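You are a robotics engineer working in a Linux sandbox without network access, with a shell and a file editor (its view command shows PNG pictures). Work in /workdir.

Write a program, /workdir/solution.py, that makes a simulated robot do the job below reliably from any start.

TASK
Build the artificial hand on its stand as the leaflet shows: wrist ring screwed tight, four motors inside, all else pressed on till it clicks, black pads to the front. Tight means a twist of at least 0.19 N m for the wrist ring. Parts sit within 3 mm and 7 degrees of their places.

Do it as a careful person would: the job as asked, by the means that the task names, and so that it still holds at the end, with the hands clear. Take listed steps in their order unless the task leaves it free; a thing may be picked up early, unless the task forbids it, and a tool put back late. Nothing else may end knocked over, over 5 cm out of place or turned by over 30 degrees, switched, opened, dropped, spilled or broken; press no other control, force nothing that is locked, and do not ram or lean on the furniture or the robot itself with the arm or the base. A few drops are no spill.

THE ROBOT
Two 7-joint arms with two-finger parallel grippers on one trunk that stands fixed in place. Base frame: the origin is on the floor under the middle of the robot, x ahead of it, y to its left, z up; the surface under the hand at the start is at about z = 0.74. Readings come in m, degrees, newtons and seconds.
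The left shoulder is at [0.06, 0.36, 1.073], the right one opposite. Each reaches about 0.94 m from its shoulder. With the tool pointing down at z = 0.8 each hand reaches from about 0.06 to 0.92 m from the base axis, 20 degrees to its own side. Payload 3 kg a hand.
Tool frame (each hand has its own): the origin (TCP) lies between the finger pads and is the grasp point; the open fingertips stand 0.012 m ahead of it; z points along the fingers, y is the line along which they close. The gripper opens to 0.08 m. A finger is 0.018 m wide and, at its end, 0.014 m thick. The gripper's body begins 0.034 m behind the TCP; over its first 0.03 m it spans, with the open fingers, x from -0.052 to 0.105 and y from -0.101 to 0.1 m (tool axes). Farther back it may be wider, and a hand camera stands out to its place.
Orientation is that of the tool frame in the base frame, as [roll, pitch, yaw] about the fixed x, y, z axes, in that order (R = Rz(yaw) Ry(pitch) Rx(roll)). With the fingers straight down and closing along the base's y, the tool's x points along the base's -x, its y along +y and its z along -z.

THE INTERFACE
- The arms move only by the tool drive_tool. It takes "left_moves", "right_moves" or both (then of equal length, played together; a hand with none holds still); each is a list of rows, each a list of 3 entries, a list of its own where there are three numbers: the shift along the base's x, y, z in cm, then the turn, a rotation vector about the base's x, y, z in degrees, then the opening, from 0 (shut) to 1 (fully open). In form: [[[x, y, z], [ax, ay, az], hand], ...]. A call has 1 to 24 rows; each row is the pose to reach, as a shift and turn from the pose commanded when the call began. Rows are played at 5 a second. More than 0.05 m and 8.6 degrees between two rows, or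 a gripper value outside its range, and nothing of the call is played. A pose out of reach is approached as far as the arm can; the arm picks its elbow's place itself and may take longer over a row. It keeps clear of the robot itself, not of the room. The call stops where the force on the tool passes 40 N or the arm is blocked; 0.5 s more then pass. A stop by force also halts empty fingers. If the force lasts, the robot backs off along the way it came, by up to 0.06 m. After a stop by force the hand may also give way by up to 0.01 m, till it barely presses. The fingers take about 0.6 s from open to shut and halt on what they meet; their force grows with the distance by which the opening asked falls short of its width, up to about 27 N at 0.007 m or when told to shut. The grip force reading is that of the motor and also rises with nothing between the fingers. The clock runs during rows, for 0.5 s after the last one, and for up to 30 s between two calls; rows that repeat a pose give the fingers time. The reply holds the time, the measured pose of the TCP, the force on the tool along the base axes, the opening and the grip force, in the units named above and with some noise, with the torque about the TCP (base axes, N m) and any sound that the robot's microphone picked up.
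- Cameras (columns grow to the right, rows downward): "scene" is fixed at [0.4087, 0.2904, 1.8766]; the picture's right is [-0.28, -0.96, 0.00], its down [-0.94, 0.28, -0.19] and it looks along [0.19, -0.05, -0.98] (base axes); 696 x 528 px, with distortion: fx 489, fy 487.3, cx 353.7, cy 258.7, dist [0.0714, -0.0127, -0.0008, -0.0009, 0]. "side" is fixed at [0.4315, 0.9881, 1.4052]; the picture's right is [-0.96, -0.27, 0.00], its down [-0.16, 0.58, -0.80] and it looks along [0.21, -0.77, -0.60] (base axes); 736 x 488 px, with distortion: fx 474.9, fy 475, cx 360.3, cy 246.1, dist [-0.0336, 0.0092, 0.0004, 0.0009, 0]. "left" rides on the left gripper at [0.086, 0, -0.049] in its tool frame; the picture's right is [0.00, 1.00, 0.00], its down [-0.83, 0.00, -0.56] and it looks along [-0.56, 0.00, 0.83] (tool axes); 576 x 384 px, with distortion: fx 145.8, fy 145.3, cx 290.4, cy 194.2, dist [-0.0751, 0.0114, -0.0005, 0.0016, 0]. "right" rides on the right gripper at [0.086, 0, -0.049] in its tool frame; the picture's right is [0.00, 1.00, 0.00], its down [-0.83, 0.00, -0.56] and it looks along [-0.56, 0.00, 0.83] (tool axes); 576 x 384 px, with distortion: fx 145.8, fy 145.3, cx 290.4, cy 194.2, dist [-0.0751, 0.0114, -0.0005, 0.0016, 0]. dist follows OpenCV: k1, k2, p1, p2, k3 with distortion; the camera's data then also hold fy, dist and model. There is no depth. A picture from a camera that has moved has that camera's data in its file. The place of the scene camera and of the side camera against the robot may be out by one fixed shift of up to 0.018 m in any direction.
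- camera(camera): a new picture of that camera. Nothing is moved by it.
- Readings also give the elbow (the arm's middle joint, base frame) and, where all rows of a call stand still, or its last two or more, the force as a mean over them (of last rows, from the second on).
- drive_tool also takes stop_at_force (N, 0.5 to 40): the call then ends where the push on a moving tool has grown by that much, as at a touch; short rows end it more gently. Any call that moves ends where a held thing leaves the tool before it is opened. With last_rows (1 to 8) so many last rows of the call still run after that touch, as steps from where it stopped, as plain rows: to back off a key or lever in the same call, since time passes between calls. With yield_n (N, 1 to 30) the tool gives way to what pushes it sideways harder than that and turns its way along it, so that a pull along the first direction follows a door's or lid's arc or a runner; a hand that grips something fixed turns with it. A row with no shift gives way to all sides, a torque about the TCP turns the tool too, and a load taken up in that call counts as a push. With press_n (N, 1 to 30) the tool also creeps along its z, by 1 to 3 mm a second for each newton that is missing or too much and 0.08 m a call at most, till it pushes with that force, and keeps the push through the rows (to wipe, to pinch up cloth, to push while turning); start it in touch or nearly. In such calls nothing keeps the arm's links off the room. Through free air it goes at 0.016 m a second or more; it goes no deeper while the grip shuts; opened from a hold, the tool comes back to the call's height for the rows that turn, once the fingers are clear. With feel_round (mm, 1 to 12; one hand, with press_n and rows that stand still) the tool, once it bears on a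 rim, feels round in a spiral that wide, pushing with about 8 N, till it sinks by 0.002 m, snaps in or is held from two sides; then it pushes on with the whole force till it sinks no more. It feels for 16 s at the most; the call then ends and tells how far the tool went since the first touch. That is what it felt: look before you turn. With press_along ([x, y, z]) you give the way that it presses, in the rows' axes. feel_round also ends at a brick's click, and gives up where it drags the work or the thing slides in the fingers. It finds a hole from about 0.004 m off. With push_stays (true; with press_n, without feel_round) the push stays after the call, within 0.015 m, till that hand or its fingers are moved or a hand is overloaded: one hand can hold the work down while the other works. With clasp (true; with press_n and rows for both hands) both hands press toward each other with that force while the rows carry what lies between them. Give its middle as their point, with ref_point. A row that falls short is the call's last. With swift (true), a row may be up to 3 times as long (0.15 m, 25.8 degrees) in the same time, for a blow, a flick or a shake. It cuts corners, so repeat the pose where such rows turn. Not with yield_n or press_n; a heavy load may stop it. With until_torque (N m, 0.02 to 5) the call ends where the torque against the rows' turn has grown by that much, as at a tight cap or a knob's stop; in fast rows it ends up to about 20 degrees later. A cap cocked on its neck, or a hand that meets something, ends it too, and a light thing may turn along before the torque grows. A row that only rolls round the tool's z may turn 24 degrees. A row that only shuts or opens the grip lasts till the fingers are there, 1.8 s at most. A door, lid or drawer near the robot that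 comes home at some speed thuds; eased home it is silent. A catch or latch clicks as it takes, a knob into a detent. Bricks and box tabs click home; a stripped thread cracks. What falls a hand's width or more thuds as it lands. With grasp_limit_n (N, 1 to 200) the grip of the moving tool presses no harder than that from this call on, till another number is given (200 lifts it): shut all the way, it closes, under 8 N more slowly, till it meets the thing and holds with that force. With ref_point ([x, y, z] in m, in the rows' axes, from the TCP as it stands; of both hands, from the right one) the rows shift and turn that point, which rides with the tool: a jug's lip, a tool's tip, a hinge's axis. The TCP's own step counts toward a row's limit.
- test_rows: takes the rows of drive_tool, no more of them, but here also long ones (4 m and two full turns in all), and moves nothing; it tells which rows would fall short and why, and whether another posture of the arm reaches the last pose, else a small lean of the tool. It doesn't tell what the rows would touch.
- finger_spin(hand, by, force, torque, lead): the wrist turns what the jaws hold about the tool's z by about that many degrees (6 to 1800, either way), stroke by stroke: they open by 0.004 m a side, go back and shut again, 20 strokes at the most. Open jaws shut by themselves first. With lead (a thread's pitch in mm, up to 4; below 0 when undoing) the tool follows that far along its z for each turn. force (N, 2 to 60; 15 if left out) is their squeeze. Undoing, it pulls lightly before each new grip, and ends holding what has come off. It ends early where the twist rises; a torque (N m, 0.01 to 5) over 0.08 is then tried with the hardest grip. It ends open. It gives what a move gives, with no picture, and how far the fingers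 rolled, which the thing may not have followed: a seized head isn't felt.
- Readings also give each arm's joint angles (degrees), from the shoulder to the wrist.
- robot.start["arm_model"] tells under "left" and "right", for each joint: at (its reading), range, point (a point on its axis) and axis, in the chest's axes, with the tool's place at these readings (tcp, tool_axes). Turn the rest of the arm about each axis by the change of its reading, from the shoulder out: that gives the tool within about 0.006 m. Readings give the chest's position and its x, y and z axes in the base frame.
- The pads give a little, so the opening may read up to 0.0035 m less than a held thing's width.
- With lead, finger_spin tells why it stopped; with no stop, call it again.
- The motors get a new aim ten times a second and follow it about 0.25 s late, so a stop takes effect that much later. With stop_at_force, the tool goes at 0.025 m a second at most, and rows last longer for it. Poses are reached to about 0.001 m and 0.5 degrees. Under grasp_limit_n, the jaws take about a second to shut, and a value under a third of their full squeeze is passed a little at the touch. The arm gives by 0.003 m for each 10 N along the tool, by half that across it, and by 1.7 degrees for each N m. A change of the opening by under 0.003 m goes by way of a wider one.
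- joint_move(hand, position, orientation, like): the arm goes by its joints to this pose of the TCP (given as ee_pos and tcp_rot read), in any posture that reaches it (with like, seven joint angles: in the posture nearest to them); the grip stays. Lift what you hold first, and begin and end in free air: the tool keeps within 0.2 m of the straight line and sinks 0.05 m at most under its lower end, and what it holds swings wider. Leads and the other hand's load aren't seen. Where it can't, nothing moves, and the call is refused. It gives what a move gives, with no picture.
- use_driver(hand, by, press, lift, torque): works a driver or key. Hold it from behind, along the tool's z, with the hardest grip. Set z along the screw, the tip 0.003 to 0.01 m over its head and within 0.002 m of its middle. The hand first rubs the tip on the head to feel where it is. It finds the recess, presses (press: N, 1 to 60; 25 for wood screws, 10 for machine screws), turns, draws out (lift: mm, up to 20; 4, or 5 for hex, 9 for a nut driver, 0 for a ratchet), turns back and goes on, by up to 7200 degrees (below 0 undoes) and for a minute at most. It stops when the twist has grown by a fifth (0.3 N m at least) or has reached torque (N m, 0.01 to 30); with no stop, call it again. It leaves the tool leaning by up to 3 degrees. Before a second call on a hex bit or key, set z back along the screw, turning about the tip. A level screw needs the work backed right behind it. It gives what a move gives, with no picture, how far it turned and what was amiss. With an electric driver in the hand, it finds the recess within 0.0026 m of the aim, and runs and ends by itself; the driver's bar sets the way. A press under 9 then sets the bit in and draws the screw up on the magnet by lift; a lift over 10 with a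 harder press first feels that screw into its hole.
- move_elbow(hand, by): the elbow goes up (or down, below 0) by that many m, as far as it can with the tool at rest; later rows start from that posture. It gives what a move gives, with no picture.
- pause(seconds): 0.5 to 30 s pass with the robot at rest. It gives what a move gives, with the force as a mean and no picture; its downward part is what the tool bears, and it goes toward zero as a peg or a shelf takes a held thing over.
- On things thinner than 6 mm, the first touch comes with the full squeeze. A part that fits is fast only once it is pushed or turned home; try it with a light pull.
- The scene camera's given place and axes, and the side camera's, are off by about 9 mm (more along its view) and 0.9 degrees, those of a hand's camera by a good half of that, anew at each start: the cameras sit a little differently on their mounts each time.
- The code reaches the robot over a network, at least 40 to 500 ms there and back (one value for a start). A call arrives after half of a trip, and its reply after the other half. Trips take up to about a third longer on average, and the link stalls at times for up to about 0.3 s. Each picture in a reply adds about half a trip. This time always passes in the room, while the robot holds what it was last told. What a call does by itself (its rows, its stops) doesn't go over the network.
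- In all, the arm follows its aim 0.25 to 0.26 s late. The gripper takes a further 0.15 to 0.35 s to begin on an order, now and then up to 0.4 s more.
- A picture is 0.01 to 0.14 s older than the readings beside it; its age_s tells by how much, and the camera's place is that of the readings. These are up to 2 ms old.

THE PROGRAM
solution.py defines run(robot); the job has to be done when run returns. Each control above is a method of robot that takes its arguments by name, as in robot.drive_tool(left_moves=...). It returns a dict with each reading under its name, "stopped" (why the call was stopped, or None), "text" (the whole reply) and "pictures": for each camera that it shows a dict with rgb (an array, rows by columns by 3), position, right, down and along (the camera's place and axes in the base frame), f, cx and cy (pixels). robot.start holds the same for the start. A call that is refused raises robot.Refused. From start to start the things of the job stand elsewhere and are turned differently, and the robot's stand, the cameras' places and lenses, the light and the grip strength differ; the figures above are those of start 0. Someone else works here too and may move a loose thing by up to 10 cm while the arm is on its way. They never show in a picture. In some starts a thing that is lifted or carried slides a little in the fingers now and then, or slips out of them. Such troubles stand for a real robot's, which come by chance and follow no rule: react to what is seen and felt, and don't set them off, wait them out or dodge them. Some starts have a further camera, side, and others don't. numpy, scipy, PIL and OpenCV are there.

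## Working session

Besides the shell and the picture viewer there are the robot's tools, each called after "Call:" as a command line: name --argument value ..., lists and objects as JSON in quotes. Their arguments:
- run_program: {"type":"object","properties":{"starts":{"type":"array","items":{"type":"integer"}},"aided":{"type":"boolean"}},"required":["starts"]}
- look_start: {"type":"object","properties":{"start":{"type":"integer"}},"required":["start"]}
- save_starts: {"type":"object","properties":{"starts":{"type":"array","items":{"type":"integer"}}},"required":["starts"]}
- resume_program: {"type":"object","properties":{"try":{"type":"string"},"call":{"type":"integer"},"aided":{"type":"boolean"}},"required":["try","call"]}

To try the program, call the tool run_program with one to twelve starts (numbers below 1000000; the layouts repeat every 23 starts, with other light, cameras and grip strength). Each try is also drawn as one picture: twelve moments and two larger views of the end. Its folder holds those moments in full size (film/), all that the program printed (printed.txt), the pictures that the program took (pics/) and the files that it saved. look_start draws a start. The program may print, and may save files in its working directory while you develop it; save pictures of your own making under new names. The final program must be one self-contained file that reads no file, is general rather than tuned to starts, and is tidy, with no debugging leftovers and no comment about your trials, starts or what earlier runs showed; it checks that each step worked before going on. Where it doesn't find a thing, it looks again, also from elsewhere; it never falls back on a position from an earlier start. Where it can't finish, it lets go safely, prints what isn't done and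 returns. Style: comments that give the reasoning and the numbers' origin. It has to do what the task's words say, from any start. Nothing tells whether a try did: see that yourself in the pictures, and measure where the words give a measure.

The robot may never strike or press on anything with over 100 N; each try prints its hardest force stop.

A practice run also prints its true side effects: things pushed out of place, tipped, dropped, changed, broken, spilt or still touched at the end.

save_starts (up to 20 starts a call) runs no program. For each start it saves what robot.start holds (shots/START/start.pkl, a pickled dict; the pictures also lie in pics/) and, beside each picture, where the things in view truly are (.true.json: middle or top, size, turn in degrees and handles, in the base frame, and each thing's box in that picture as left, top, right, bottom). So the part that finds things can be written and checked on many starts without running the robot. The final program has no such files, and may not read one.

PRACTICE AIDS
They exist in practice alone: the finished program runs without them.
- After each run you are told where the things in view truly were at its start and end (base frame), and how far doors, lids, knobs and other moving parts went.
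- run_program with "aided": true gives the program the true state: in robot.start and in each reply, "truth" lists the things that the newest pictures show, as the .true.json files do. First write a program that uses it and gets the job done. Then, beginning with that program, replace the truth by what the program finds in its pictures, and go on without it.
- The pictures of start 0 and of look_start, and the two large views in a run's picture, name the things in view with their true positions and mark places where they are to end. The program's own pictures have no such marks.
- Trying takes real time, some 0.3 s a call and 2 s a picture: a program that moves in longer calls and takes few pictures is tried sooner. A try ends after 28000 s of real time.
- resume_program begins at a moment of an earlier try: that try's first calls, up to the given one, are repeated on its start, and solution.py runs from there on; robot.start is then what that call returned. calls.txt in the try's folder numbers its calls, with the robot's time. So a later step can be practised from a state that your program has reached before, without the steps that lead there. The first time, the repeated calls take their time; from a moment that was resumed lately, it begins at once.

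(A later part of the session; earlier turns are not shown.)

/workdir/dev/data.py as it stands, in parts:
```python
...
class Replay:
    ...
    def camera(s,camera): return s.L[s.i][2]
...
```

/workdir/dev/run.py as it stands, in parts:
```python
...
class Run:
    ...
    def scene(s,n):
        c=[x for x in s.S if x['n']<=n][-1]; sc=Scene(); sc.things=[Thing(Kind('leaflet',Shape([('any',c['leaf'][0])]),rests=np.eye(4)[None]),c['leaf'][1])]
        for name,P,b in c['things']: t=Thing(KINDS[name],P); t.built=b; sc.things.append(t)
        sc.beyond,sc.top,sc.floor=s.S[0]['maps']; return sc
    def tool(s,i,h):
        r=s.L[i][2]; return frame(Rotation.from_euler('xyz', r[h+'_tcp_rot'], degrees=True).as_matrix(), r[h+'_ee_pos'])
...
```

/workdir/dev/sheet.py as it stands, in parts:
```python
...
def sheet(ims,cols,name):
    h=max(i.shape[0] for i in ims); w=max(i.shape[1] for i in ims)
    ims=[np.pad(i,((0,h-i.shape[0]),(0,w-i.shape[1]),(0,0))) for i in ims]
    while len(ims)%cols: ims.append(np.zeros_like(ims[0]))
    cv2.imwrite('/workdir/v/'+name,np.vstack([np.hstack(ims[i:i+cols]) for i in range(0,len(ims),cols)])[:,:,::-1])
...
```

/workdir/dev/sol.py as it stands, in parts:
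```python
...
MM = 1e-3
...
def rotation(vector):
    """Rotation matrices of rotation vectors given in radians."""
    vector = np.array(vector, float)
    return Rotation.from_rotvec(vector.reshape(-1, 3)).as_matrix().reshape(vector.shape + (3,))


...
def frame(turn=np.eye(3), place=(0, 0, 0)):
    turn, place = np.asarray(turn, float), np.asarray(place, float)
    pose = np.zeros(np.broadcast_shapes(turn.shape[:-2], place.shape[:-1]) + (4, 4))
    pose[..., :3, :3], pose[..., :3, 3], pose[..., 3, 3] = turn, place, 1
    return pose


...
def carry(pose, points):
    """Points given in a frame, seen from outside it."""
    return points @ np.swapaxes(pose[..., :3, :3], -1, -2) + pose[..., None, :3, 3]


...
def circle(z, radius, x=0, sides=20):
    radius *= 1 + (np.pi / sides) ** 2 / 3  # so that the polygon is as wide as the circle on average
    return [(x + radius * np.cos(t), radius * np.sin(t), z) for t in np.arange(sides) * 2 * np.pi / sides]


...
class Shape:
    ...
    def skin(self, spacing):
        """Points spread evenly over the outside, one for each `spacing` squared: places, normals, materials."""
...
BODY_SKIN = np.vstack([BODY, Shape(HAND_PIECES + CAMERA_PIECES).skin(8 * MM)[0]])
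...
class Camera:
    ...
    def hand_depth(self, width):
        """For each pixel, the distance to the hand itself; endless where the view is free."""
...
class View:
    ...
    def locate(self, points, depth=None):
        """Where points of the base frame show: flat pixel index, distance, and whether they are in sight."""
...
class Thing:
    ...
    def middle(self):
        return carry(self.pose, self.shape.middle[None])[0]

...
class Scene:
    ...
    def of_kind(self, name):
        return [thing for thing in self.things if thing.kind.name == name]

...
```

```bash
cd /workdir/dev; sed -n 186,200p ../runs/045_start92/trace.txt | cut -c1-260; OMP_NUM_THREADS=1 python - <<'EOF'
from run import *
R=Run('045_start92')
np.set_printoptions(suppress=True,linewidth=220,precision=3)
for i in range(304,323):
    n,k,r=R.L[i]
    if 'left_ee_pos' in r and n!='camera':
        h='left' if 'left_moves' in k else 'right'
        print(i,n,h,len(k.get(h+'_moves',[])),r['time'],r[h+'_ee_pos'],r[h+'_tcp_rot'],r[h+'_ft_force'],r[h+'_width'],r['stopped'],r.get('heard'),r[h+'_joint angles'],r[h+'_elbow'])
    else: print(i,n,k)
n,k,r=R.L[316]
print(np.array([a+b for a,b,c in k['left_moves']]))
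print(r['text'])
n,k,r=R.L[317]
print(np.array([a+b for a,b,c in k['left_moves']]))
print([ (t['name'],t['centre'],t['yaw'],t['tilt']) for t in R.L[-1][2].get('truth',[])])
EOF
```

```text
 303  636.5    touch - home [-0.4 -0.1  0.3] home [759.4 141.9 918.2]
 305  639.0    let go est-true [ 0.1  0.8 -0.2] yaw 0.1 tilt 0.0/0
 305  639.0 MOVE l fingertip [ 0.73  -0.09   0.762] z0 pick 166/13 o20 put -89/13 o20 tcp[-0. -2. 25.] w19 c1.9 -> [0.76  0.079 0.935]
 310  651.0    confirm moved [-0.3 -1.2  0.   0.   0.   1.2] est-true [ 0.6  0.  -0.2] yaw 1.2 tilt 0.0/0
 312  654.3       . drive {'stop_at_force': 4} pos [730.9 -88.7 764.8] F [0.5, 0.0, -0.8]  w 39.5 None  []
 315  656.7    held moved [ 0.2  0.7  0.3 -0.1 -0.1 -0. ] est-true [ 0.1 -0.6 -0.7] yaw 0.3 tilt 0.6/0 | plan est-true [ 0.4  0.  -1. ] yaw 0.3 tilt 0.7/0
 315  656.7    picked w 18.9
 316  660.5       . drive {} pos [742.7 -11.1 926. ] F [-0.6, -0.3, -0.4]  w 18.9 None pop []
 318  663.5    held moved [-0.2 -0.  -0.1 -0.1  0.1  0. ] est-true [ 0.3  0.4 -0.6] yaw 0.3 tilt 0.1/1 | plan est-true [ 0.3  0.3 -0.5] yaw 0.3 tilt 0.2/1
 319  664.9       . drive {'stop_at_force': 3} pos [757.3  78.9 972.5] F [0.0, 0.2, -0.4]  w 18.9 None  []
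 320  666.3       . drive {'stop_at_force': 3} pos [757.4  79.4 960.2] F [2.3, 0.0, -0.4]  w 18.9 None snap []
 320  666.3    touch - home [0.4 0.3 0.6] home [757.   79.1 959.6]
 322  669.1    let go est-true [-0.   0.8 -1.4] yaw 0.1 tilt 0.0/0
 322  669.1 MOVE r fingertip [ 0.694 -0.334  0.762] z0 pick -39/22 o20 put 92/22 o16 tcp[-0. -2. 25.] w19 c4.3 -> [0.76  0.1   0.938]
 323  673.1    parked left [ 17.  40.  11.  74. -22.  65. -54.] [ -8.  12.  -8. 103.  -4.  85. -15.]
304 drive_tool left 1 637.8 [0.759, 0.1419, 0.9196] [180.0, -5.1, -89.5] [-0.5, 0.8, 0.9] 0.0274 None None [24.6, 41.6, -11.0, 80.7, 14.4, 57.6, 99.2] [0.3118, 0.2612, 1.2555]
305 drive_tool left 3 639.0 [0.7592, 0.1422, 0.9493] [180.0, -5.1, -89.5] [0.8, -0.2, -0.7] 0.0274 None None [24.8, 39.6, -11.4, 79.6, 13.9, 60.7, 99.7] [0.3078, 0.2656, 1.2654]
306 drive_tool left 1 640.1 [0.7591, 0.1425, 0.971] [179.9, -5.0, -89.6] [0.4, -0.7, -1.0] 0.0274 None None [24.8, 38.3, -11.6, 78.6, 13.5, 63.1, 100.1] [0.3002, 0.268, 1.2679]
307 drive_tool left 15 643.8 [0.7478, 0.0495, 0.9789] [-174.0, 5.3, 158.2] [0.2, 0.4, 0.5] 0.0395 None None [16.8, 39.8, 8.8, 75.7, 0.3, 59.4, 1.0] [0.3092, 0.272, 1.2618]
308 drive_tool left 15 647.4 [0.7353, -0.0427, 0.8994] [168.8, 2.9, 45.2] [0.0, -0.5, 0.8] 0.0395 None None [11.5, 52.7, 26.9, 71.8, -19.6, 50.1, -96.2] [0.3435, 0.2631, 1.2058]
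309 drive_tool left 15 651.0 [0.7302, -0.0908, 0.808] [171.4, -9.6, -13.3] [0.2, -2.5, 1.3] 0.0395 None None [13.7, 67.7, 32.2, 61.8, -32.4, 46.6, -148.7] [0.3607, 0.2406, 1.1235]
310 camera {'camera': 'left'}
311 drive_tool left 1 652.3 [0.7302, -0.0885, 0.799] [170.8, -10.0, -12.0] [-0.7, -1.1, 0.8] 0.0395 None None [13.4, 68.1, 31.8, 62.7, -32.5, 44.7, -147.6] [0.3574, 0.244, 1.1272]
312 drive_tool left 7 654.3 [0.7309, -0.0887, 0.7648] [170.2, -10.1, -12.0] [0.5, 0.0, -0.8] 0.0395 None None [14.3, 72.3, 31.1, 59.9, -32.8, 42.7, -148.3] [0.3625, 0.2387, 1.1015]
313 drive_tool left 1 655.5 [0.7308, -0.0896, 0.7649] [170.2, -10.1, -11.9] [-0.7, 0.1, -0.4] 0.0189 None None [14.4, 72.4, 31.1, 59.7, -32.7, 42.8, -148.3] [0.3596, 0.2362, 1.0971]
314 drive_tool left 3 656.7 [0.7305, -0.0897, 0.7912] [170.2, -10.1, -12.0] [0.4, 0.7, -0.5] 0.0189 None None [13.5, 69.1, 31.8, 62.2, -32.4, 43.9, -147.9] [0.3625, 0.2393, 1.1193]
315 camera {'camera': 'left'}
316 drive_tool left 13 660.5 [0.7427, -0.0111, 0.926] [174.2, -5.7, 35.3] [-0.6, -0.3, -0.4] 0.0189 None pop [12.7, 49.2, 24.1, 71.5, -24.8, 56.4, -104.3] [0.3318, 0.2646, 1.2254]
317 drive_tool left 12 663.5 [0.7573, 0.0797, 0.9804] [170.6, -9.9, 91.9] [-0.7, -0.6, -0.8] 0.0189 None None [16.9, 40.3, 11.0, 74.5, -22.5, 63.4, -54.1] [0.3081, 0.2708, 1.2591]
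318 camera {'camera': 'left'}
319 drive_tool left 2 664.9 [0.7573, 0.0789, 0.9725] [170.6, -9.9, 91.9] [0.0, 0.2, -0.4] 0.0189 None None [17.0, 40.8, 10.9, 74.8, -22.7, 62.7, -53.8] [0.308, 0.2674, 1.258]
320 drive_tool left 4 666.3 [0.7574, 0.0794, 0.9602] [170.3, -9.9, 91.9] [2.3, 0.0, -0.4] 0.0189 None snap [17.0, 41.3, 10.6, 76.0, -23.2, 60.9, -53.1] [0.3148, 0.2684, 1.2552]
321 drive_tool left 1 667.9 [0.7564, 0.0792, 0.9596] [170.8, -9.9, 91.8] [-0.2, 0.4, -0.7] 0.0395 None None [17.0, 41.5, 10.8, 75.7, -22.9, 61.4, -53.4] [0.314, 0.2675, 1.2554]
322 drive_tool left 3 669.1 [0.7569, 0.0795, 0.9896] [170.8, -9.9, 91.8] [0.0, -0.2, 0.1] 0.0395 None None [16.9, 39.9, 11.1, 73.8, -22.2, 64.6, -54.5] [0.3102, 0.2669, 1.2631]
[[ 0.     0.     2.115 -0.     0.    -0.   ]
 [ 0.     0.     4.229 -0.     0.    -0.   ]
 [ 0.     0.     6.344 -0.     0.    -0.   ]
 [ 0.     0.     8.459 -0.     0.    -0.   ]
 [ 0.     0.    10.573 -0.     0.    -0.   ]
 [ 0.     0.    10.573  0.     0.     0.   ]
 [ 0.176  1.126 10.573  0.52   1.238  6.836]
 [ 0.353  2.252 10.573  1.018  2.302 13.702]
 [ 0.529  3.378 10.573  1.483  3.194 20.595]
 [ 0.705  4.504 10.573  1.904  3.914 27.511]
 [ 0.881  5.631 10.573  2.272  4.461 34.445]
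 [ 1.058  6.757 10.911  2.574  4.836 41.395]
 [ 1.234  7.883 13.411  2.8    5.038 48.356]]
time: 660.5
left_ee_pos: [0.7427, -0.0111, 0.926]
left_tcp_rot: [174.2, -5.7, 35.3]
left_ft_force: [-0.6, -0.3, -0.4]
left_torque: [-0.03, 0.0, -0.01]
left_width: 0.0189
left_gripper_force: 36.6
left_joint angles: [12.7, 49.2, 24.1, 71.5, -24.8, 56.4, -104.3]
left_elbow: [0.3318, 0.2646, 1.2254]
right_ee_pos: [0.5802, -0.5198, 1.0597]
right_tcp_rot: [179.9, -20.2, 179.9]
right_ft_force: [-0.6, 0.3, 1.0]
right_torque: [0.0, -0.02, 0.04]
right_width: 0.0294
right_gripper_force: 0.1
right_joint angles: [-15.1, 11.9, -0.1, 102.2, -5.0, 85.5, -13.8]
right_elbow: [0.2009, -0.3976, 1.3663]
left joints allow a turn about the tool's z of: [110.0, -240.0]
chest position: [-0.0, -0.0, 1.073]
chest axes: [[1.0, 0.0, 0.0001], [0.0, 1.0, 0.0], [-0.0001, 0.0, 1.0]]
heard: pop
[[ 0.19   1.149  0.004  0.327 -0.313  7.5  ]
 [ 0.367  2.275  1.222  0.769 -0.486 14.45 ]
 [ 0.543  3.401  1.248  1.179 -0.834 21.395]
 [ 0.719  4.527  2.405  1.546 -1.354 28.332]
 [ 0.895  5.653  4.905  1.861 -2.048 35.256]
 [ 1.072  6.779  5.899  2.111 -2.913 42.164]
 [ 1.248  7.905  6.079  2.285 -3.95  49.051]
 [ 1.424  9.032  6.151  2.373 -5.156 55.914]
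 [ 1.424  9.032  6.151  2.373 -5.156 55.914]
 [ 1.424  9.032  5.451  2.373 -5.156 55.914]
 [ 1.424  9.032  5.451  2.373 -5.156 55.914]
 [ 1.424  9.032  5.451  2.373 -5.156 55.914]]
[('finger motor', [0.76, 0.142, 0.866], -3.0, 0), ('finger motor', [0.76, 0.1, 0.866], -133.0, 0), ('finger motor', [0.76, 0.079, 0.866], -114.0, 0), ('finger motor', [0.76, 0.121, 0.866], -119.0, 0), ('wrist ring', [0.76, 0.11, 0.786], 127.0, 0), ('hand palm', [0.768, 0.097, 0.834], -90.0, 0), ('knuckle bar', [0.759, 0.11, 0.89], -90.0, 0), ('finger link', [0.759, 0.141, 0.916], -90.0, 0), ('fingertip', [0.757, 0.078, 0.958], -90.0, 0), ('finger link', [0.759, 0.12, 0.92], -90.0, 0), ('fingertip', [0.757, 0.12, 0.958], -90.0, 0), ('finger link', [0.759, 0.078, 0.92], -89.0, 0), ('fingertip', [0.757, 0.099, 0.961], -90.0, 0), ('finger link', [0.759, 0.1, 0.923], -90.0, 0), ('fingertip', [0.757, 0.141, 0.954], -89.0, 0), ('thumb link', [0.756, 0.046, 0.851], -90.0, 0)]
```

```bash
cd /workdir/dev; sed -n 95,183p ../src/30_shapes.py; OMP_NUM_THREADS=1 python - <<'EOF'
from run import *
R=Run('045_start92')
ims=[cv2.resize(R.V[i].rgb,None,fx=1.3,fy=1.3,interpolation=cv2.INTER_CUBIC) for i in (310,315,318,sorted(R.V)[-1])]
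sheet(ims,2,'a.png')
EOF
```

```text
        return points[np.unique(np.round(points / MM), axis=0, return_index=True)[1]]

    def skin(self, spacing):
        """Points spread evenly over the outside, one for each `spacing` squared: places, normals, materials."""
        triangles = np.vstack([hull.points[hull.simplices] for hull in self.hulls])
        normals = np.vstack([hull.equations[:, :3] for hull in self.hulls])
        materials = np.repeat(self.materials[:-1], [len(hull.simplices) for hull in self.hulls])
        sides = triangles[:, 1:] - triangles[:, :1]
        ends = np.cumsum(np.linalg.norm(np.cross(sides[:, 0], sides[:, 1]), axis=1) / 2)
        i = np.searchsorted(ends, np.arange(spacing ** 2 / 2, ends[-1], spacing ** 2))
        weights = np.arange(len(i))[:, None] * [0.7548777, 0.5698403] % 1  # a sequence that fills a square evenly
        weights = np.where(weights.sum(1, keepdims=True) > 1, 1 - weights, weights)
        points = triangles[i, 0] + (weights[..., None] * sides[i]).sum(1)
        outside = self.depth_inside(points + 0.02 * MM * normals[i]) < 0
        return points[outside], normals[i][outside], materials[i][outside]


# The sizes were measured by fitting these outlines to close pictures of each part. A part's own
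# frame has its origin under the foot, z up and the black pad towards -y; the thumb is on the +x side.
PITCH = 21  # between the fingers, and between the motors
ROW = (np.arange(4) - 1.5) * PITCH
KNUCKLES = (19.8, 23.8, 26.8, 23.8)  # tops of the bar's four blocks

LABEL = ('black', block(11, 12.3, 21.5, 5.5, y=-44.2))  # the word FRONT on the stand's plate
STAND = Shape([
    ('steel', rod(0, 11, 59.5, sides=40) + circle(12, 58.5, sides=40)),
    ('steel', rod(12, 36, 19)), ('steel', rod(36, 51, 14.2)), peg(51, 74, half_x=9, half_y=6), LABEL])
RING = Shape([('blue', rod(0, 20, 22, sides=24)), ('any', rod(-0.05, 20.05, 15, sides=24))])
PALM = Shape([
    ('white', rect(0, 24.6, 13.9, 4) + rect(33.7, 42.8, 16, 4) + rect(69, 43.6, 15.4, 4)
     + rect(72.4, 43.4, 14.6, 4) + rect(74.8, 41, 12.2, 2)),
    ('black', rect(17.4, 18, 3, y=-15.2) + rect(37.4, 32, 3, y=-15.2) + rect(65.3, 33.7, 3, y=-15.2)),
    ('dark', block(33, 55, 19.7, 11.15, y=24.15)), ('black', block(54, 55.05, 16.9, 7, y=25.5)),  # battery pocket
    ('white', block(25.3, 31, 19.55, 12, 3, 49.55, -3.1) + rect(32.5, 18, 10.5, 2, 49.55, -3.1)
     + rect(5, 2, 10, 0, 29, -3.1)), peg(32.5, 42.4, 58.4, -3.1)]  # the thumb's ledge
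    + [('black', rod(73.8, 74.85, 6.2, x, 12)) for x in ROW])
MOTOR = Shape([('mirror', rod(0, 22.5, 6, sides=16)), ('gold', rod(22.5, 33, 6, sides=16) + circle(34, 5, sides=16))])
BAR = Shape([
    ('dark', rect(0, 41.8, 12.8, 1.5) + block(2.1, 16.5, 43.9, 14.9, 3) + rect(18.6, 41.8, 12.8, 1.5)),
    ('black', block(3.1, 15, 38.8, 2.35, y=-15.25))]
    + [('dark', block(17.6, top, 9.2, 10, x=x)) for x, top in zip(ROW, KNUCKLES)]
    + [peg(top, top + 9.9, x) for x, top in zip(ROW, KNUCKLES)])
BATTERY = Shape([('orange', block(0, 45, 16, 6.2)), ('black', block(22, 37, 13, 6.4))])
THUMB_LINK = Shape([
    ('yellow', rect(0, 8.8, 8.8, 1.5) + block(1.5, 11, 10.3, 10.3, 2.5)),
    ('yellow', rect(11, 10.3, 10.3, 2.5) + rect(32, 10.2, 10.3, 2.5, 11) + rect(33.5, 8.7, 8.8, 1.5, 11)),
    peg(33.5, 43.8, 12), ('black', rect(13.9, 7.1, 1.5, 0, 1.3, -9.9) + rect(27.6, 7.1, 1.5, 0, 9.4, -9.9))])
THUMB_TIP = Shape([
    ('yellow', block(0, 9, 10, 10, 2)),
    ('yellow', rect(9, 10, 10, 2) + rect(23.7, 10, 9.75, 2, y=-1.25) + rect(31.2, 10, 9.7, 2, y=-4.5)
     + rect(34.2, 9.5, 5.9, 2, y=-7.6) + rect(35.8, 8, 2.4, 1, y=-8.4)),
    ('black', rect(14.3, 7, 1.5, y=-10.6) + rect(32.1, 7, 1.5, y=-12.8))])
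LINK = Shape([
    ('white', rect(0, 7.5, 7.5, 1.5) + block(1.5, 37, 9, 9, 2.5) + rect(40, 7.5, 7.5, 1.5)),
    peg(40, 50), ('black', block(14, 34, 6, 1.8, y=-8.8))])
TIP = Shape([
    ('white', block(0, 10.7, 8.7, 8.5, 2)),
    ('white', rect(10.7, 8.7, 8.5, 2) + rect(26.3, 8.7, 8.5, 2, y=-1.2) + rect(33.5, 8.6, 7.7, 2, y=-3.9)
     + rect(40.8, 6.8, 6.6, 2, y=-6.4) + rect(43.6, 4.3, 3.2, 1, y=-8)),
    ('black', rect(14.3, 5.3, 1.5, y=-8.9) + rect(40.3, 5.3, 1.5, y=-13.2))])


def finger_pieces(opening):
    """Both fingers in the tool frame: they reach 12 mm past the TCP and widen towards the gripper's body."""
    pieces = []
    for side in (-1, 1):
        inner = opening / MM / 2
        pieces += [('robot', block(-9, 12, 9, 7, y=side * (inner + 7))),
                   ('robot', rect(-9, 9.5, 7, y=side * (inner + 9)) + block(-34, -20, 10.5, 8, y=side * (inner + 20)))]
    return pieces


# The rest of the hand in the tool frame, measured with the other hand's camera.
HAND_PIECES = [
    ('robot', rect(-34, 19, 101, 10) + rect(-95, 31, 101, 15) + rect(-105, 31, 80, 15)),  # body
    ('robot', block(-82, -45, 11, 16, x=-41)),  # plug
    ('robot', rod(-175, -105, 46, sides=16)), ('robot', block(-160, -115, 25, 30, 10, y=-62))]  # wrist
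CAMERA_PIECES = [('robot', rect(-48, 3, 14, x=94) + rect(-68, 18, 14, x=93) + rect(-84, 3, 14, x=90)),
                 ('robot', block(-100, -84, 3, 10, x=32) + block(-80, -64, 3, 10, x=80))]

FINGERS = Shape(finger_pieces(2 * MM)).wire(5 * MM)
BODY = np.vstack([Shape(HAND_PIECES[:2] + CAMERA_PIECES).wire(8 * MM), Shape(HAND_PIECES[2:]).wire(20 * MM),
                  [(x * MM, y * MM, -34 * MM) for x in (-2, 6, 14, 22) for y in range(-96, 97, 8)]])  # and its face
BODY_SKIN = np.vstack([BODY, Shape(HAND_PIECES + CAMERA_PIECES).skin(8 * MM)[0]])


def finger_points(openings):
    """Points of both fingers, for one opening or for many."""
    return FINGERS + (np.asarray(openings)[..., None, None] / 2 - MM) * np.sign(FINGERS * [0, 1, 0])
```

View /workdir/v/a.png

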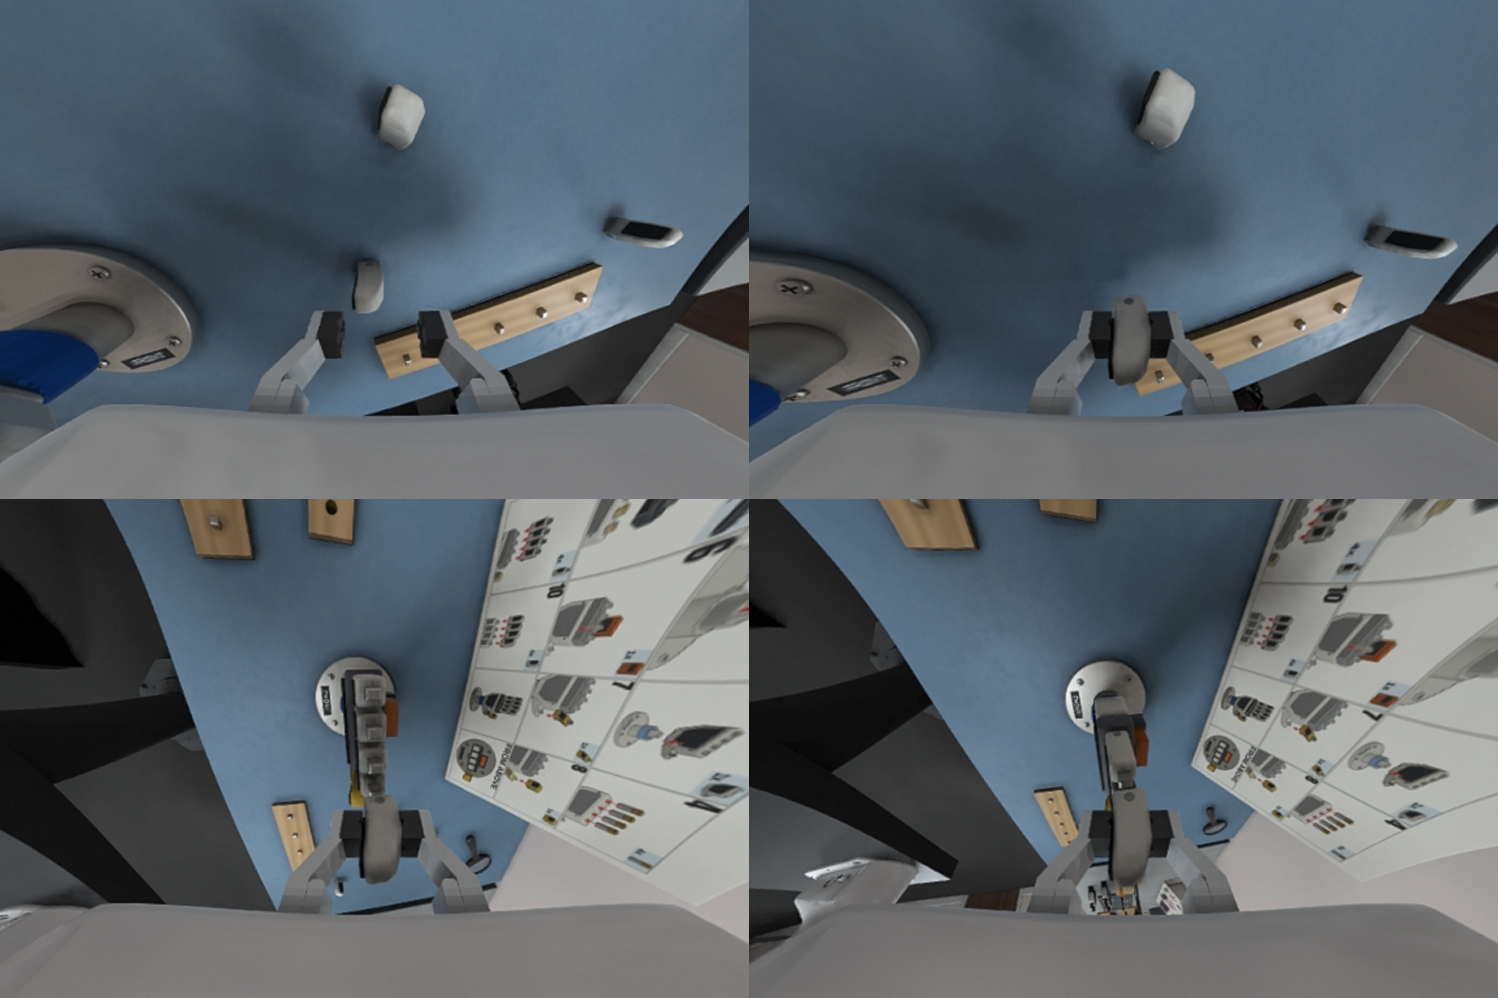

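```bash
cd /workdir/dev; OMP_NUM_THREADS=1 python - <<'EOF'
from run import *
R=Run('045_start92')
np.set_printoptions(suppress=True,linewidth=220,precision=1)
sc=R.scene(306)
built=[t for t in sc.things if t.built]
from scipy.spatial import cKDTree
def rep(T,tag):
    P=carry(T,BODY_SKIN)
    out=[]
    for t in built:
        Q=carry(t.pose,np.vstack([t.shape.skin(2*MM)[0],t.shape.corners]))
        d,i=cKDTree(P).query(Q); k=d.argmin()
        out.append((round(d[k]*1e3,1),t.kind.name,(Q[k]*1e3).round(),(BODY_SKIN[i[k]]*1e3).round()))
    print(tag,(T[:3,3]*1e3).round(),sorted(out,key=lambda x:x[0])[:2])
for i in (308,309,311,312,313,314): rep(R.tool(i,'left'),i)
for call,prev in ((309,308),(316,314)):
    T0=R.tool(prev,'left')
    for a,b,c in R.L[call][1]['left_moves']:
        rep(frame(rotation(np.radians(b))@T0[:3,:3],T0[:3,3]+np.array(a)/100),f'{call}row')
print(sorted(R.V)[-14:])
EOF
```

```text
308 [735. -43. 899.] [(np.float64(34.3), 'finger link', array([768.,  71., 932.]), array([ 97., -14., -48.])), (np.float64(44.6), 'thumb tip', array([744.,  31., 896.]), array([ 22., -48., -34.]))]
309 [730. -91. 808.] [(np.float64(7.4), 'thumb tip', array([747.,  30., 886.]), array([   3., -101.,  -95.])), (np.float64(13.1), 'thumb link', array([747.,  31., 861.]), array([  -5., -101.,  -69.]))]
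311 [730. -88. 799.] [(np.float64(5.2), 'thumb tip', array([750.,  30., 876.]), array([  10., -101.,  -95.])), (np.float64(8.3), 'thumb link', array([749.,  31., 861.]), array([   5., -101.,  -81.]))]
312 [731. -89. 765.] [(np.float64(4.3), 'thumb tip', array([747.,  30., 892.]), array([  15.,  -92., -145.])), (np.float64(11.7), 'thumb link', array([749.,  31., 861.]), array([  15.,  -92., -115.]))]
313 [731. -90. 765.] [(np.float64(5.1), 'thumb tip', array([747.,  30., 892.]), array([  15.,  -92., -145.])), (np.float64(12.5), 'thumb link', array([749.,  31., 861.]), array([  15.,  -92., -115.]))]
314 [730. -90. 791.] [(np.float64(5.6), 'thumb tip', array([751.,  30., 868.]), array([  10., -101.,  -95.])), (np.float64(7.7), 'thumb link', array([747.,  31., 861.]), array([   2., -101.,  -90.]))]
309row [735. -48. 898.] [(np.float64(40.6), 'thumb tip', array([744.,  31., 896.]), array([ 22., -56., -34.])), (np.float64(49.9), 'finger link', array([768.,  71., 932.]), array([ 97., -14., -48.]))]
309row [734. -54. 898.] [(np.float64(36.8), 'thumb tip', array([744.,  31., 896.]), array([ 22., -64., -34.])), (np.float64(54.6), 'finger link', array([749.,  73., 929.]), array([ 25., -88., -64.]))]
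309row [734. -60. 898.] [(np.float64(31.0), 'thumb tip', array([744.,  32., 896.]), array([ 22., -80., -34.])), (np.float64(48.0), 'finger link', array([752.,  71., 932.]), array([ 25., -88., -64.]))]
309row [733. -66. 898.] [(np.float64(24.4), 'thumb tip', array([744.,  32., 896.]), array([ 22., -88., -34.])), (np.float64(42.5), 'finger link', array([752.,  71., 932.]), array([ 21., -97., -64.]))]
309row [732. -72. 898.] [(np.float64(18.5), 'thumb tip', array([746.,  33., 898.]), array([ 22., -96., -34.])), (np.float64(39.8), 'finger link', array([752.,  71., 932.]), array([ 20., -98., -62.]))]
309row [731. -78. 898.] [(np.float64(18.3), 'thumb tip', array([747.,  32., 898.]), array([ 14., -99., -34.])), (np.float64(42.1), 'finger link', array([752.,  71., 932.]), array([  12., -101.,  -57.]))]
309row [731. -85. 897.] [(np.float64(20.0), 'thumb tip', array([747.,  32., 898.]), array([   3., -101.,  -34.])), (np.float64(45.7), 'thumb link', array([753.,  37., 872.]), array([   9., -101.,  -34.]))]
309row [730. -91. 897.] [(np.float64(23.0), 'thumb tip', array([746.,  30., 896.]), array([  -9., -101.,  -34.])), (np.float64(47.5), 'thumb link', array([753.,  37., 872.]), array([  -9., -101.,  -34.]))]
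309row [730. -91. 897.] [(np.float64(23.0), 'thumb tip', array([746.,  30., 896.]), array([  -9., -101.,  -34.])), (np.float64(47.5), 'thumb link', array([753.,  37., 872.]), array([  -9., -101.,  -34.]))]
309row [730. -91. 874.] [(np.float64(15.0), 'thumb tip', array([745.,  30., 893.]), array([ -10., -101.,  -42.])), (np.float64(30.7), 'thumb link', array([753.,  37., 872.]), array([  -9., -101.,  -34.]))]
309row [730. -91. 852.] [(np.float64(12.1), 'thumb tip', array([744.,  31., 896.]), array([  -7., -101.,  -67.])), (np.float64(19.1), 'thumb link', array([749.,  31., 861.]), array([  -9., -101.,  -34.]))]
309row [730. -91. 830.] [(np.float64(8.1), 'thumb tip', array([745.,  30., 893.]), array([  -4., -101.,  -83.])), (np.float64(15.5), 'thumb link', array([749.,  31., 861.]), array([  -4., -101.,  -47.]))]
309row [730. -91. 808.] [(np.float64(6.7), 'thumb tip', array([747.,  30., 886.]), array([   3., -101.,  -95.])), (np.float64(12.2), 'thumb link', array([749.,  31., 861.]), array([   1., -101.,  -77.]))]
309row [730. -91. 808.] [(np.float64(6.7), 'thumb tip', array([747.,  30., 886.]), array([   3., -101.,  -95.])), (np.float64(12.2), 'thumb link', array([749.,  31., 861.]), array([   1., -101.,  -77.]))]
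309row [730. -91. 808.] [(np.float64(6.7), 'thumb tip', array([747.,  30., 886.]), array([   3., -101.,  -95.])), (np.float64(12.2), 'thumb link', array([749.,  31., 861.]), array([   1., -101.,  -77.]))]
316row [730. -90. 812.] [(np.float64(5.0), 'thumb tip', array([747.,  30., 889.]), array([   3., -101.,  -95.])), (np.float64(10.8), 'thumb link', array([749.,  31., 861.]), array([   4., -101.,  -67.]))]
316row [730. -90. 833.] [(np.float64(7.8), 'thumb tip', array([745.,  30., 893.]), array([   1., -101.,  -77.])), (np.float64(14.4), 'thumb link', array([749.,  31., 861.]), array([  -4., -101.,  -47.]))]
316row [730. -90. 855.] [(np.float64(12.0), 'thumb tip', array([744.,  31., 896.]), array([  -7., -101.,  -67.])), (np.float64(19.0), 'thumb link', array([749.,  31., 861.]), array([  -3., -101.,  -34.]))]
316row [730. -90. 876.] [(np.float64(14.3), 'thumb tip', array([745.,  30., 895.]), array([ -10., -101.,  -42.])), (np.float64(30.2), 'thumb link', array([753.,  37., 872.]), array([  -3., -101.,  -34.]))]
316row [730. -90. 897.] [(np.float64(21.6), 'thumb tip', array([746.,  30., 896.]), array([  -9., -101.,  -34.])), (np.float64(46.4), 'thumb link', array([753.,  37., 872.]), array([  -9., -101.,  -34.]))]
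316row [730. -90. 897.] [(np.float64(21.6), 'thumb tip', array([746.,  30., 896.]), array([  -9., -101.,  -34.])), (np.float64(46.4), 'thumb link', array([753.,  37., 872.]), array([  -9., -101.,  -34.]))]
316row [732. -78. 897.] [(np.float64(17.9), 'thumb tip', array([747.,  32., 898.]), array([   3., -101.,  -34.])), (np.float64(41.1), 'finger link', array([754.,  70., 932.]), array([  12., -101.,  -57.]))]
316row [734. -67. 897.] [(np.float64(19.4), 'thumb tip', array([746.,  36., 898.]), array([ 14., -99., -34.])), (np.float64(33.0), 'finger link', array([752.,  71., 932.]), array([  13., -100.,  -54.]))]
316row [736. -56. 897.] [(np.float64(22.0), 'thumb tip', array([746.,  47., 898.]), array([ 22., -96., -34.])), (np.float64(27.4), 'finger link', array([752.,  71., 919.]), array([ 22., -96., -34.]))]
316row [738. -45. 897.] [(np.float64(25.3), 'finger link', array([749.,  73., 917.]), array([ 22., -96., -34.])), (np.float64(27.2), 'thumb tip', array([746.,  47., 898.]), array([ 22., -88., -34.]))]
316row [739. -33. 897.] [(np.float64(30.2), 'finger link', array([749.,  73., 923.]), array([ 22., -88., -34.])), (np.float64(30.6), 'thumb tip', array([746.,  33., 898.]), array([ 22., -56., -34.]))]
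316row [741. -22. 900.] [(np.float64(34.2), 'finger link', array([749.,  73., 929.]), array([ 22., -72., -34.])), (np.float64(35.5), 'thumb tip', array([746.,  33., 898.]), array([ 22., -48., -34.]))]
316row [743. -11. 925.] [(np.float64(42.8), 'finger link', array([753.,  72., 935.]), array([ 22., -64., -34.])), (np.float64(51.5), 'finger link', array([752.,  92., 935.]), array([ 22., -80., -34.]))]
[315, 318, 325, 330, 334, 343, 348, 352, 360, 365, 367, 376, 381, 384]
```

```bash
cd /workdir/dev; cat data.py | head -70; OMP_NUM_THREADS=1 python - <<'EOF'
from run import *
R=Run('045_start92')
sc=R.scene(380)
tt,=sc.of_kind('thumb tip')
ims=[]
for i,v in R.V.items():
    if i<243: continue
    idx,span,seen=v.locate(tt.middle[None],v.camera.hand_depth(v.width).ravel())
    if seen[0] and span[0]<0.3:
        H,W=v.rgb.shape[:2]; r,c=divmod(int(idx[0]),W); s=int(max(0.05*146/span[0],18))
        im=cv2.getRectSubPix(v.rgb,(2*s,2*s),(c,r)); k=300/(2*s); im=cv2.resize(im,(300,300),interpolation=cv2.INTER_CUBIC)
        im=np.clip(255*(im/255.)**0.7,0,255).astype(np.uint8)
        P=carry(tt.pose,tt.shape.corners); ii,_,ss=v.locate(P); 
        for j in ii[ss]:
            rr,cc=divmod(int(j),W); cv2.circle(im,(int((cc-c+s)*k),int((rr-r+s)*k)),1,(255,0,0),-1)
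        cv2.putText(im,f'{i} {span[0]:.2f}',(2,14),0,0.5,(255,255,0),1); ims.append(im)
print(len(ims)); sheet(ims,5,'a.png')
EOF
```

```text
import sys,glob,pickle; sys.path.insert(0,'/workdir/dev')
import numpy as np, cv2
from sheet import sheet
def log(path):
    out=[]
    with open(path if path.endswith('.pkl') else path+'/log.pkl','rb') as f:
        while True:
            try:
                out.append(pickle.load(f))
                for p in (out[-1][2].get('pictures') or {}).values():
                    if p['rgb'].ndim<3: p['rgb']=cv2.imdecode(p['rgb'],1)
            except (EOFError,pickle.UnpicklingError): return out
import sol, time
from sol import *
np.set_printoptions(precision=4,suppress=True,linewidth=200)
RUNS={int(p.split('start')[-1]):p for p in sorted(glob.glob('/workdir/runs/01[789]_start*'))}
class Replay:
    class Refused(Exception): pass
    def __init__(s,L): s.L=L; s.start=L[0][2]; s.i=1
    def camera(s,camera): return s.L[s.i][2]
def survey(st):
    L=log(RUNS[st]); R=Replay(L); link=Link(R); arms={s:Arm(link,s) for s in('left','right')}; cams={s:Camera(a) for s,a in arms.items()}; V=[]; truth=None
    for i,(n,k,r) in enumerate(L):
        if 'left_ee_pos' in r: link.readings=r
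        if n=='camera' and k['camera'] in cams: R.i=i; V.append(cams[k['camera']].shoot())
        if n=='camera' and k['camera']=='scene': truth=r['truth']
    return link,arms,cams,V,truth
def vec(M): return np.round(np.r_[M[:3,3]*1e3,np.degrees(rotation_vector(M[:3,:3]))],2)
SH={'finger motor':MOTOR,'wrist ring':RING,'hand palm':PALM,'knuckle bar':BAR,'finger link':LINK,'fingertip':TIP,'thumb link':THUMB_LINK}
def calibrated(st):
    link,arms,cams,V,truth=survey(st); c=pickle.load(open('/workdir/dev/cal.pkl','rb'))[st]
    for cam,e in zip(cams.values(),c['err']): cam.error=e
    return link,arms,cams,V,truth,c
def scatter(sets,xr,yr,size=480,tag=''):
    im=np.full((size,size,3),255,np.uint8)
    for x in np.linspace(*xr,8)[1:-1]: u=int((x-xr[0])/(xr[1]-xr[0])*size); im[:,u]=225; cv2.putText(im,'%.2f'%x,(u-14,size-4),0,0.35,(0,0,0),1)
    for y in np.linspace(*yr,8)[1:-1]: v=int((yr[1]-y)/(yr[1]-yr[0])*size); im[v]=225; cv2.putText(im,'%.2f'%y,(2,v),0,0.35,(0,0,0),1)
    for x,y,c in sets:
        u=((x-xr[0])/(xr[1]-xr[0])*size).astype(int); v=((yr[1]-y)/(yr[1]-yr[0])*size).astype(int); ok=(u>=0)&(v>=0)&(u<size)&(v<size); im[v[ok],u[ok]]=c
    cv2.putText(im,tag,(50,14),0,0.5,(0,0,0),1); return im
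def overlay(view,items,centre=None,size=200,radius=None,dots=True):
    "items: (shape,pose)"
    sh,P=items[0] if items else (None,None); c=carry(P,sh.middle[None])[0] if centre is None else np.array(centre); r=radius or sh.radius*1.25
    eye=view.pose[:3,3]; z=unit(c-eye); x=unit(np.cross(z,[0,0,1.]) if abs(z[2])<0.995 else -view.pose[:3,0]); y=np.cross(z,x); g=np.linspace(-r,r,size)
    X=c+g[None,:,None]*x+g[:,None,None]*y; uv=view.camera.project(carry(inverse(view.pose),X)).astype(np.float32)
    im=cv2.remap(view.rgb,uv[...,0],uv[...,1],cv2.INTER_CUBIC); im=np.clip(255*(im/255.)**0.7,0,255).astype(np.uint8)
    for sh,P in items if dots else ():
        pts=carry(P,sh.outline(carry(inverse(P),eye[None])[0],r/22)[0]); d=pts-eye; q=eye+d*(np.linalg.norm(c-eye)/(d@z))[:,None]-c
        for u,v in zip((q@x/r+1)*(size-1)/2,(q@y/r+1)*(size-1)/2): cv2.circle(im,(int(u*8),int(v*8)),5,(0,255,0),-1,cv2.LINE_AA,3)
    return im
8
```

View /workdir/v/a.png

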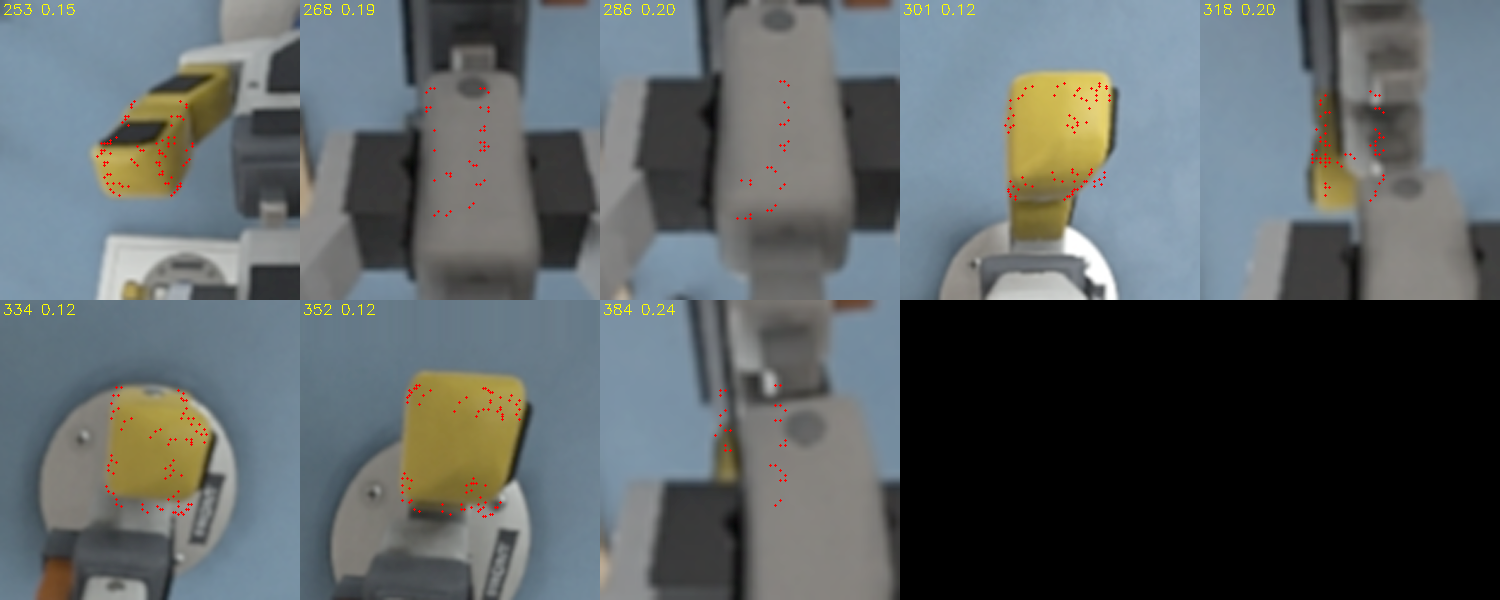

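```bash
cd /workdir/runs; diff <(awk '{print $1,$4}' 044_start93/calls.txt) <(awk '{print $1,$4}' 045_start93/calls.txt) | head -20; paste <(awk '{print $1,$2-p,$4; p=$2}' 044_start93/calls.txt) <(awk '{print $1,$2-p,$4; p=$2}' 045_start93/calls.txt) | awk '{d=$2-$5; if (d<0) d=-d; if (d>0.6 && $1<200) print}' ; grep -n "MOVE\|STAGE\|finge\b\|finge " 045_start93/trace.txt | cut -c1-250
```

```text
98,99c98,99
< 98 camera
< 99 drive_tool
---
> 98 drive_tool
> 99 camera
106c106
< 106 camera
---
> 106 drive_tool
108c108
< 108 drive_tool
---
> 108 camera
111c111
< 111 camera
---
> 111 drive_tool
115c115
< 115 drive_tool
97 5.8 drive_tool	97 4.5 drive_tool
98 0.3 camera	98 3.8 drive_tool
99 1.6 drive_tool	99 0.4 camera
100 2.2 drive_tool	100 1.5 drive_tool
101 1 drive_tool	101 2 drive_tool
104 5.1 drive_tool	104 1.4 drive_tool
106 0.4 camera	106 3.8 drive_tool
107 2.4 drive_tool	107 3.7 drive_tool
108 2.2 drive_tool	108 0.3 camera
109 1.4 drive_tool	109 2.3 drive_tool
111 0.4 camera	111 1.4 drive_tool
112 3.8 drive_tool	112 1.6 drive_tool
114 1.5 drive_tool	114 3.7 drive_tool
115 1.8 drive_tool	115 0.3 camera
117 1.4 drive_tool	117 2.1 drive_tool
119 4.5 drive_tool	119 1.4 drive_tool
120 3 drive_tool	120 1.6 drive_tool
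121 0.3 camera	121 3.9 drive_tool
122 1.6 drive_tool	122 3.1 drive_tool
123 1.9 drive_tool	123 0.3 camera
126 0.3 camera	126 2 drive_tool
127 3.1 drive_tool	127 1.4 drive_tool
129 1.7 drive_tool	129 3.1 drive_tool
130 3 drive_tool	130 0.3 camera
131 71.3 finger_spin	131 1.7 drive_tool
132 25.5 finger_spin	132 3 drive_tool
133 0.3 camera	133 70.6 finger_spin
134 2.7 drive_tool	134 25.6 finger_spin
135 1.6 drive_tool	135 0.3 camera
137 0.3 camera	137 1.7 drive_tool
138 1.7 drive_tool	138 2.8 drive_tool
139 2.6 drive_tool	139 0.3 camera
141 1.4 drive_tool	141 2.6 drive_tool
142 0.4 camera	142 1.9 drive_tool
143 3.1 drive_tool	143 1.4 drive_tool
145 1.6 drive_tool	145 3 drive_tool
146 2.2 drive_tool	146 0.3 camera
149 2.2 drive_tool	149 5.8 drive_tool
150 3.3 drive_tool	150 1.4 drive_tool
151 0.3 camera	151 1.5 drive_tool
153 1.7 drive_tool	153 3.2 drive_tool
154 1.4 drive_tool	154 0.3 camera
156 0.3 camera	156 1.6 drive_tool
157 4.3 drive_tool	157 1.4 drive_tool
158 0.3 camera	158 1.4 drive_tool
159 1.6 drive_tool	159 0.3 camera
160 1.5 drive_tool	160 4.3 drive_tool
161 5.2 drive_tool	161 0.3 camera
164 1.5 drive_tool	164 18.4 drive_tool
165 4.4 drive_tool	165 1.7 drive_tool
166 0.4 camera	166 1.4 drive_tool
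168 1.6 drive_tool	168 4.4 drive_tool
169 1.5 drive_tool	169 0.3 camera
171 0.3 camera	171 1.6 drive_tool
172 4.3 drive_tool	172 1.2 drive_tool
173 0.3 camera	173 1.4 drive_tool
174 1.6 drive_tool	174 0.3 camera
175 1.4 drive_tool	175 4.2 drive_tool
176 5.7 drive_tool	176 0.3 camera
179 1.4 drive_tool	179 5.6 drive_tool
180 4.5 drive_tool	180 1.6 drive_tool
181 0.3 camera	181 1.4 drive_tool
183 1.7 drive_tool	183 4.3 drive_tool
184 1.4 drive_tool	184 0.4 camera
186 0.3 camera	186 1.6 drive_tool
187 4.4 drive_tool	187 1.6 drive_tool
188 0.4 camera	188 1.4 drive_tool
189 1.5 drive_tool	189 0.4 camera
190 1.4 drive_tool	190 4.3 drive_tool
191 5.1 drive_tool	191 0.4 camera
194 1.5 drive_tool	194 7.2 drive_tool
195 5.2 drive_tool	195 1.6 drive_tool
196 0.3 camera	196 2.2 drive_tool
198 1.6 drive_tool	198 5.2 drive_tool
199 1.5 drive_tool	199 0.4 camera
10:  74  194.4 STAGE l palm [0.831 0.207 0.777] z0 pick -99/0 o12 put -60/0 o12 tcp[-0.  9. 48.] w54 c2.1 -> [0.816 0.237 0.74 ]
18:  89  233.2 STAGE l finger link [0.809 0.088 0.777] z0 pick 4/10 o12 put 165/10 o12 tcp[ 0. -1. 27.] w20 c3.9 -> [0.65  0.071 0.74 ]
26: 104  262.2 STAGE l battery [0.849 0.029 0.763] z0 pick -22/20 o12 put -45/20 o12 tcp[ 3. -0. 40.] w13 c4.6 -> [0.57 0.05 0.74]
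34: 120  294.2 MOVE l wrist ring [0.642 0.203 0.75 ] z0 pick -59/0 o12 put -60/0 o12 tcp[ 0.  0. 16.] w44 c0.9 -> [0.76  0.11  0.776]
43: 133  387.3       . finge {'hand': 'left', 'by': 1500, 'lead': 2, 'torque': 0.3, 'force': 15} pos [759.8 109.9 792.1] F [-0.1, -0.3, -0.8] [0.09, 0.19, -0.13] w 68.8 None  [('fingers rolled', 1060.0)]
44: 134  412.9       . finge {'hand': 'left', 'by': 1500, 'lead': 2, 'torque': 0.3, 'force': 15} pos [759.8 110.  791.9] F [-0.1, 0.1, 0.0] [-0.21, -0.07, 0.31] w 68.4 the twist at the wrist rose to the torque asked for  [('fingers rolled', 12.0)]
47: 137  417.3 MOVE l palm [0.83  0.23  0.777] z0 pick -60/0 o12 put -90/0 o12 tcp[-0.  9. 48.] w54 c0.8 -> [0.76  0.11  0.796]
58: 151  443.8 MOVE l motor [0.825 0.334 0.759] z0 pick -44/0 o12 put -60/0 o12 tcp[-0. -0. 36.] w12 c2.8 -> [0.76  0.079 0.849]
70: 167  486.1 MOVE l motor [0.83  0.38  0.758] z0 pick -49/0 o12 put -75/0 o12 tcp[-0. -0. 36.] w12 c2.8 -> [0.76  0.1   0.849]
82: 182  514.7 MOVE l motor [0.835 0.425 0.759] z0 pick -40/0 o12 put -75/0 o12 tcp[-0. -0. 36.] w12 c2.9 -> [0.76  0.121 0.849]
94: 197  545.9 MOVE l motor [0.874 0.624 0.757] z0 pick 20/20 o12 put -75/20 o12 tcp[-0. -3. 38.] w12 c4.6 -> [0.76  0.142 0.849]
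106: 212  576.1 MOVE l knuckle bar [ 0.757 -0.032  0.758] z0 pick -150/20 o12 put -90/20 o12 tcp[ 3. -1. 18.] w32 c1.9 -> [0.76  0.11  0.871]
117: 226  603.1 MOVE l battery [0.57  0.05  0.762] z0 pick -135/0 o12 put 0/0 o12 tcp[ 0. -3. 50.] w32 c2.1 -> [0.786 0.11  0.834]
129: 243  632.9 MOVE l thumb link [0.65  0.007 0.762] z0 pick 168/5 o12 put -90/5 o12 tcp[10. -1. 39.] w22 c2.7 -> [0.757 0.052 0.828]
140: 259  663.5 MOVE l thumb tip [ 0.557 -0.14   0.758] z0 pick -163/5 o17 put -90/5 o17 tcp[ 0. -2. 21.] w22 c0.9 -> [0.757 0.04  0.862]
150: 272  685.9 MOVE l finger link [0.599 0.12  0.765] z0 pick -79/0 o12 put -180/0 o12 tcp[ 0.  0. 33.] w18 c0.8 -> [0.76  0.079 0.895]
161: 287  712.6 MOVE l finger link [0.639 0.316 0.765] z0 pick 51/5 o12 put -90/5 o8 tcp[ 0. -1. 30.] w20 c3.0 -> [0.76  0.1   0.898]
173: 305  748.6 MOVE l finger link [0.65  0.07  0.765] z0 pick -15/5 o12 put -90/5 o8 tcp[-1. -1. 33.] w20 c3.2 -> [0.76  0.121 0.895]
184: 320  774.4 STAGE l finger link [0.663 0.333 0.75 ] z90 pick 4/30 o12 put 90/60 o12 tcp[ 0.  8. 32.] w18 c7.7 -> [0.67  0.251 0.74 ]
192: 335  800.5 MOVE l finger link [0.67  0.25  0.765] z0 pick -0/5 o12 put -90/5 o8 tcp[-0. -1. 27.] w20 c2.7 -> [0.76  0.142 0.891]
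205: 351  832.8 MOVE l fingertip [ 0.595 -0.029  0.762] z0 pick -20/0 o12 put -180/0 o12 tcp[ 0. -1. 30.] w18 c0.8 -> [0.76  0.079 0.935]
216: 367  861.4 MOVE l fingertip [0.643 0.12  0.762] z0 pick 4/13 o20 put -91/13 o20 tcp[-2. -4. 37.] w19 c2.8 -> [0.76  0.1   0.938]
228: 383  893.7 STAGE r fingertip [ 0.786 -0.186  0.762] z0 pick 116/5 o12 put 165/5 o12 tcp[-0. -2. 24.] w18 c3.9 -> [0.673 0.009 0.74 ]
238: 399  925.7 MOVE l fingertip [0.67  0.01  0.762] z0 pick -105/10 o20 put -90/10 o16 tcp[-0. -2. 25.] w19 c3.3 -> [0.76  0.121 0.935]
250: 416  961.0 STAGE r fingertip [ 0.854 -0.086  0.762] z0 pick 39/31 o20 put 28/31 o20 tcp[ 0. -2. 25.] w19 c5.8 -> [0.628 0.113 0.74 ]
259: 431  991.2 MOVE l fingertip [0.63  0.11  0.762] z0 pick 30/9 o20 put -90/9 o16 tcp[ 0. -2. 25.] w19 c3.4 -> [0.76  0.142 0.931]
```

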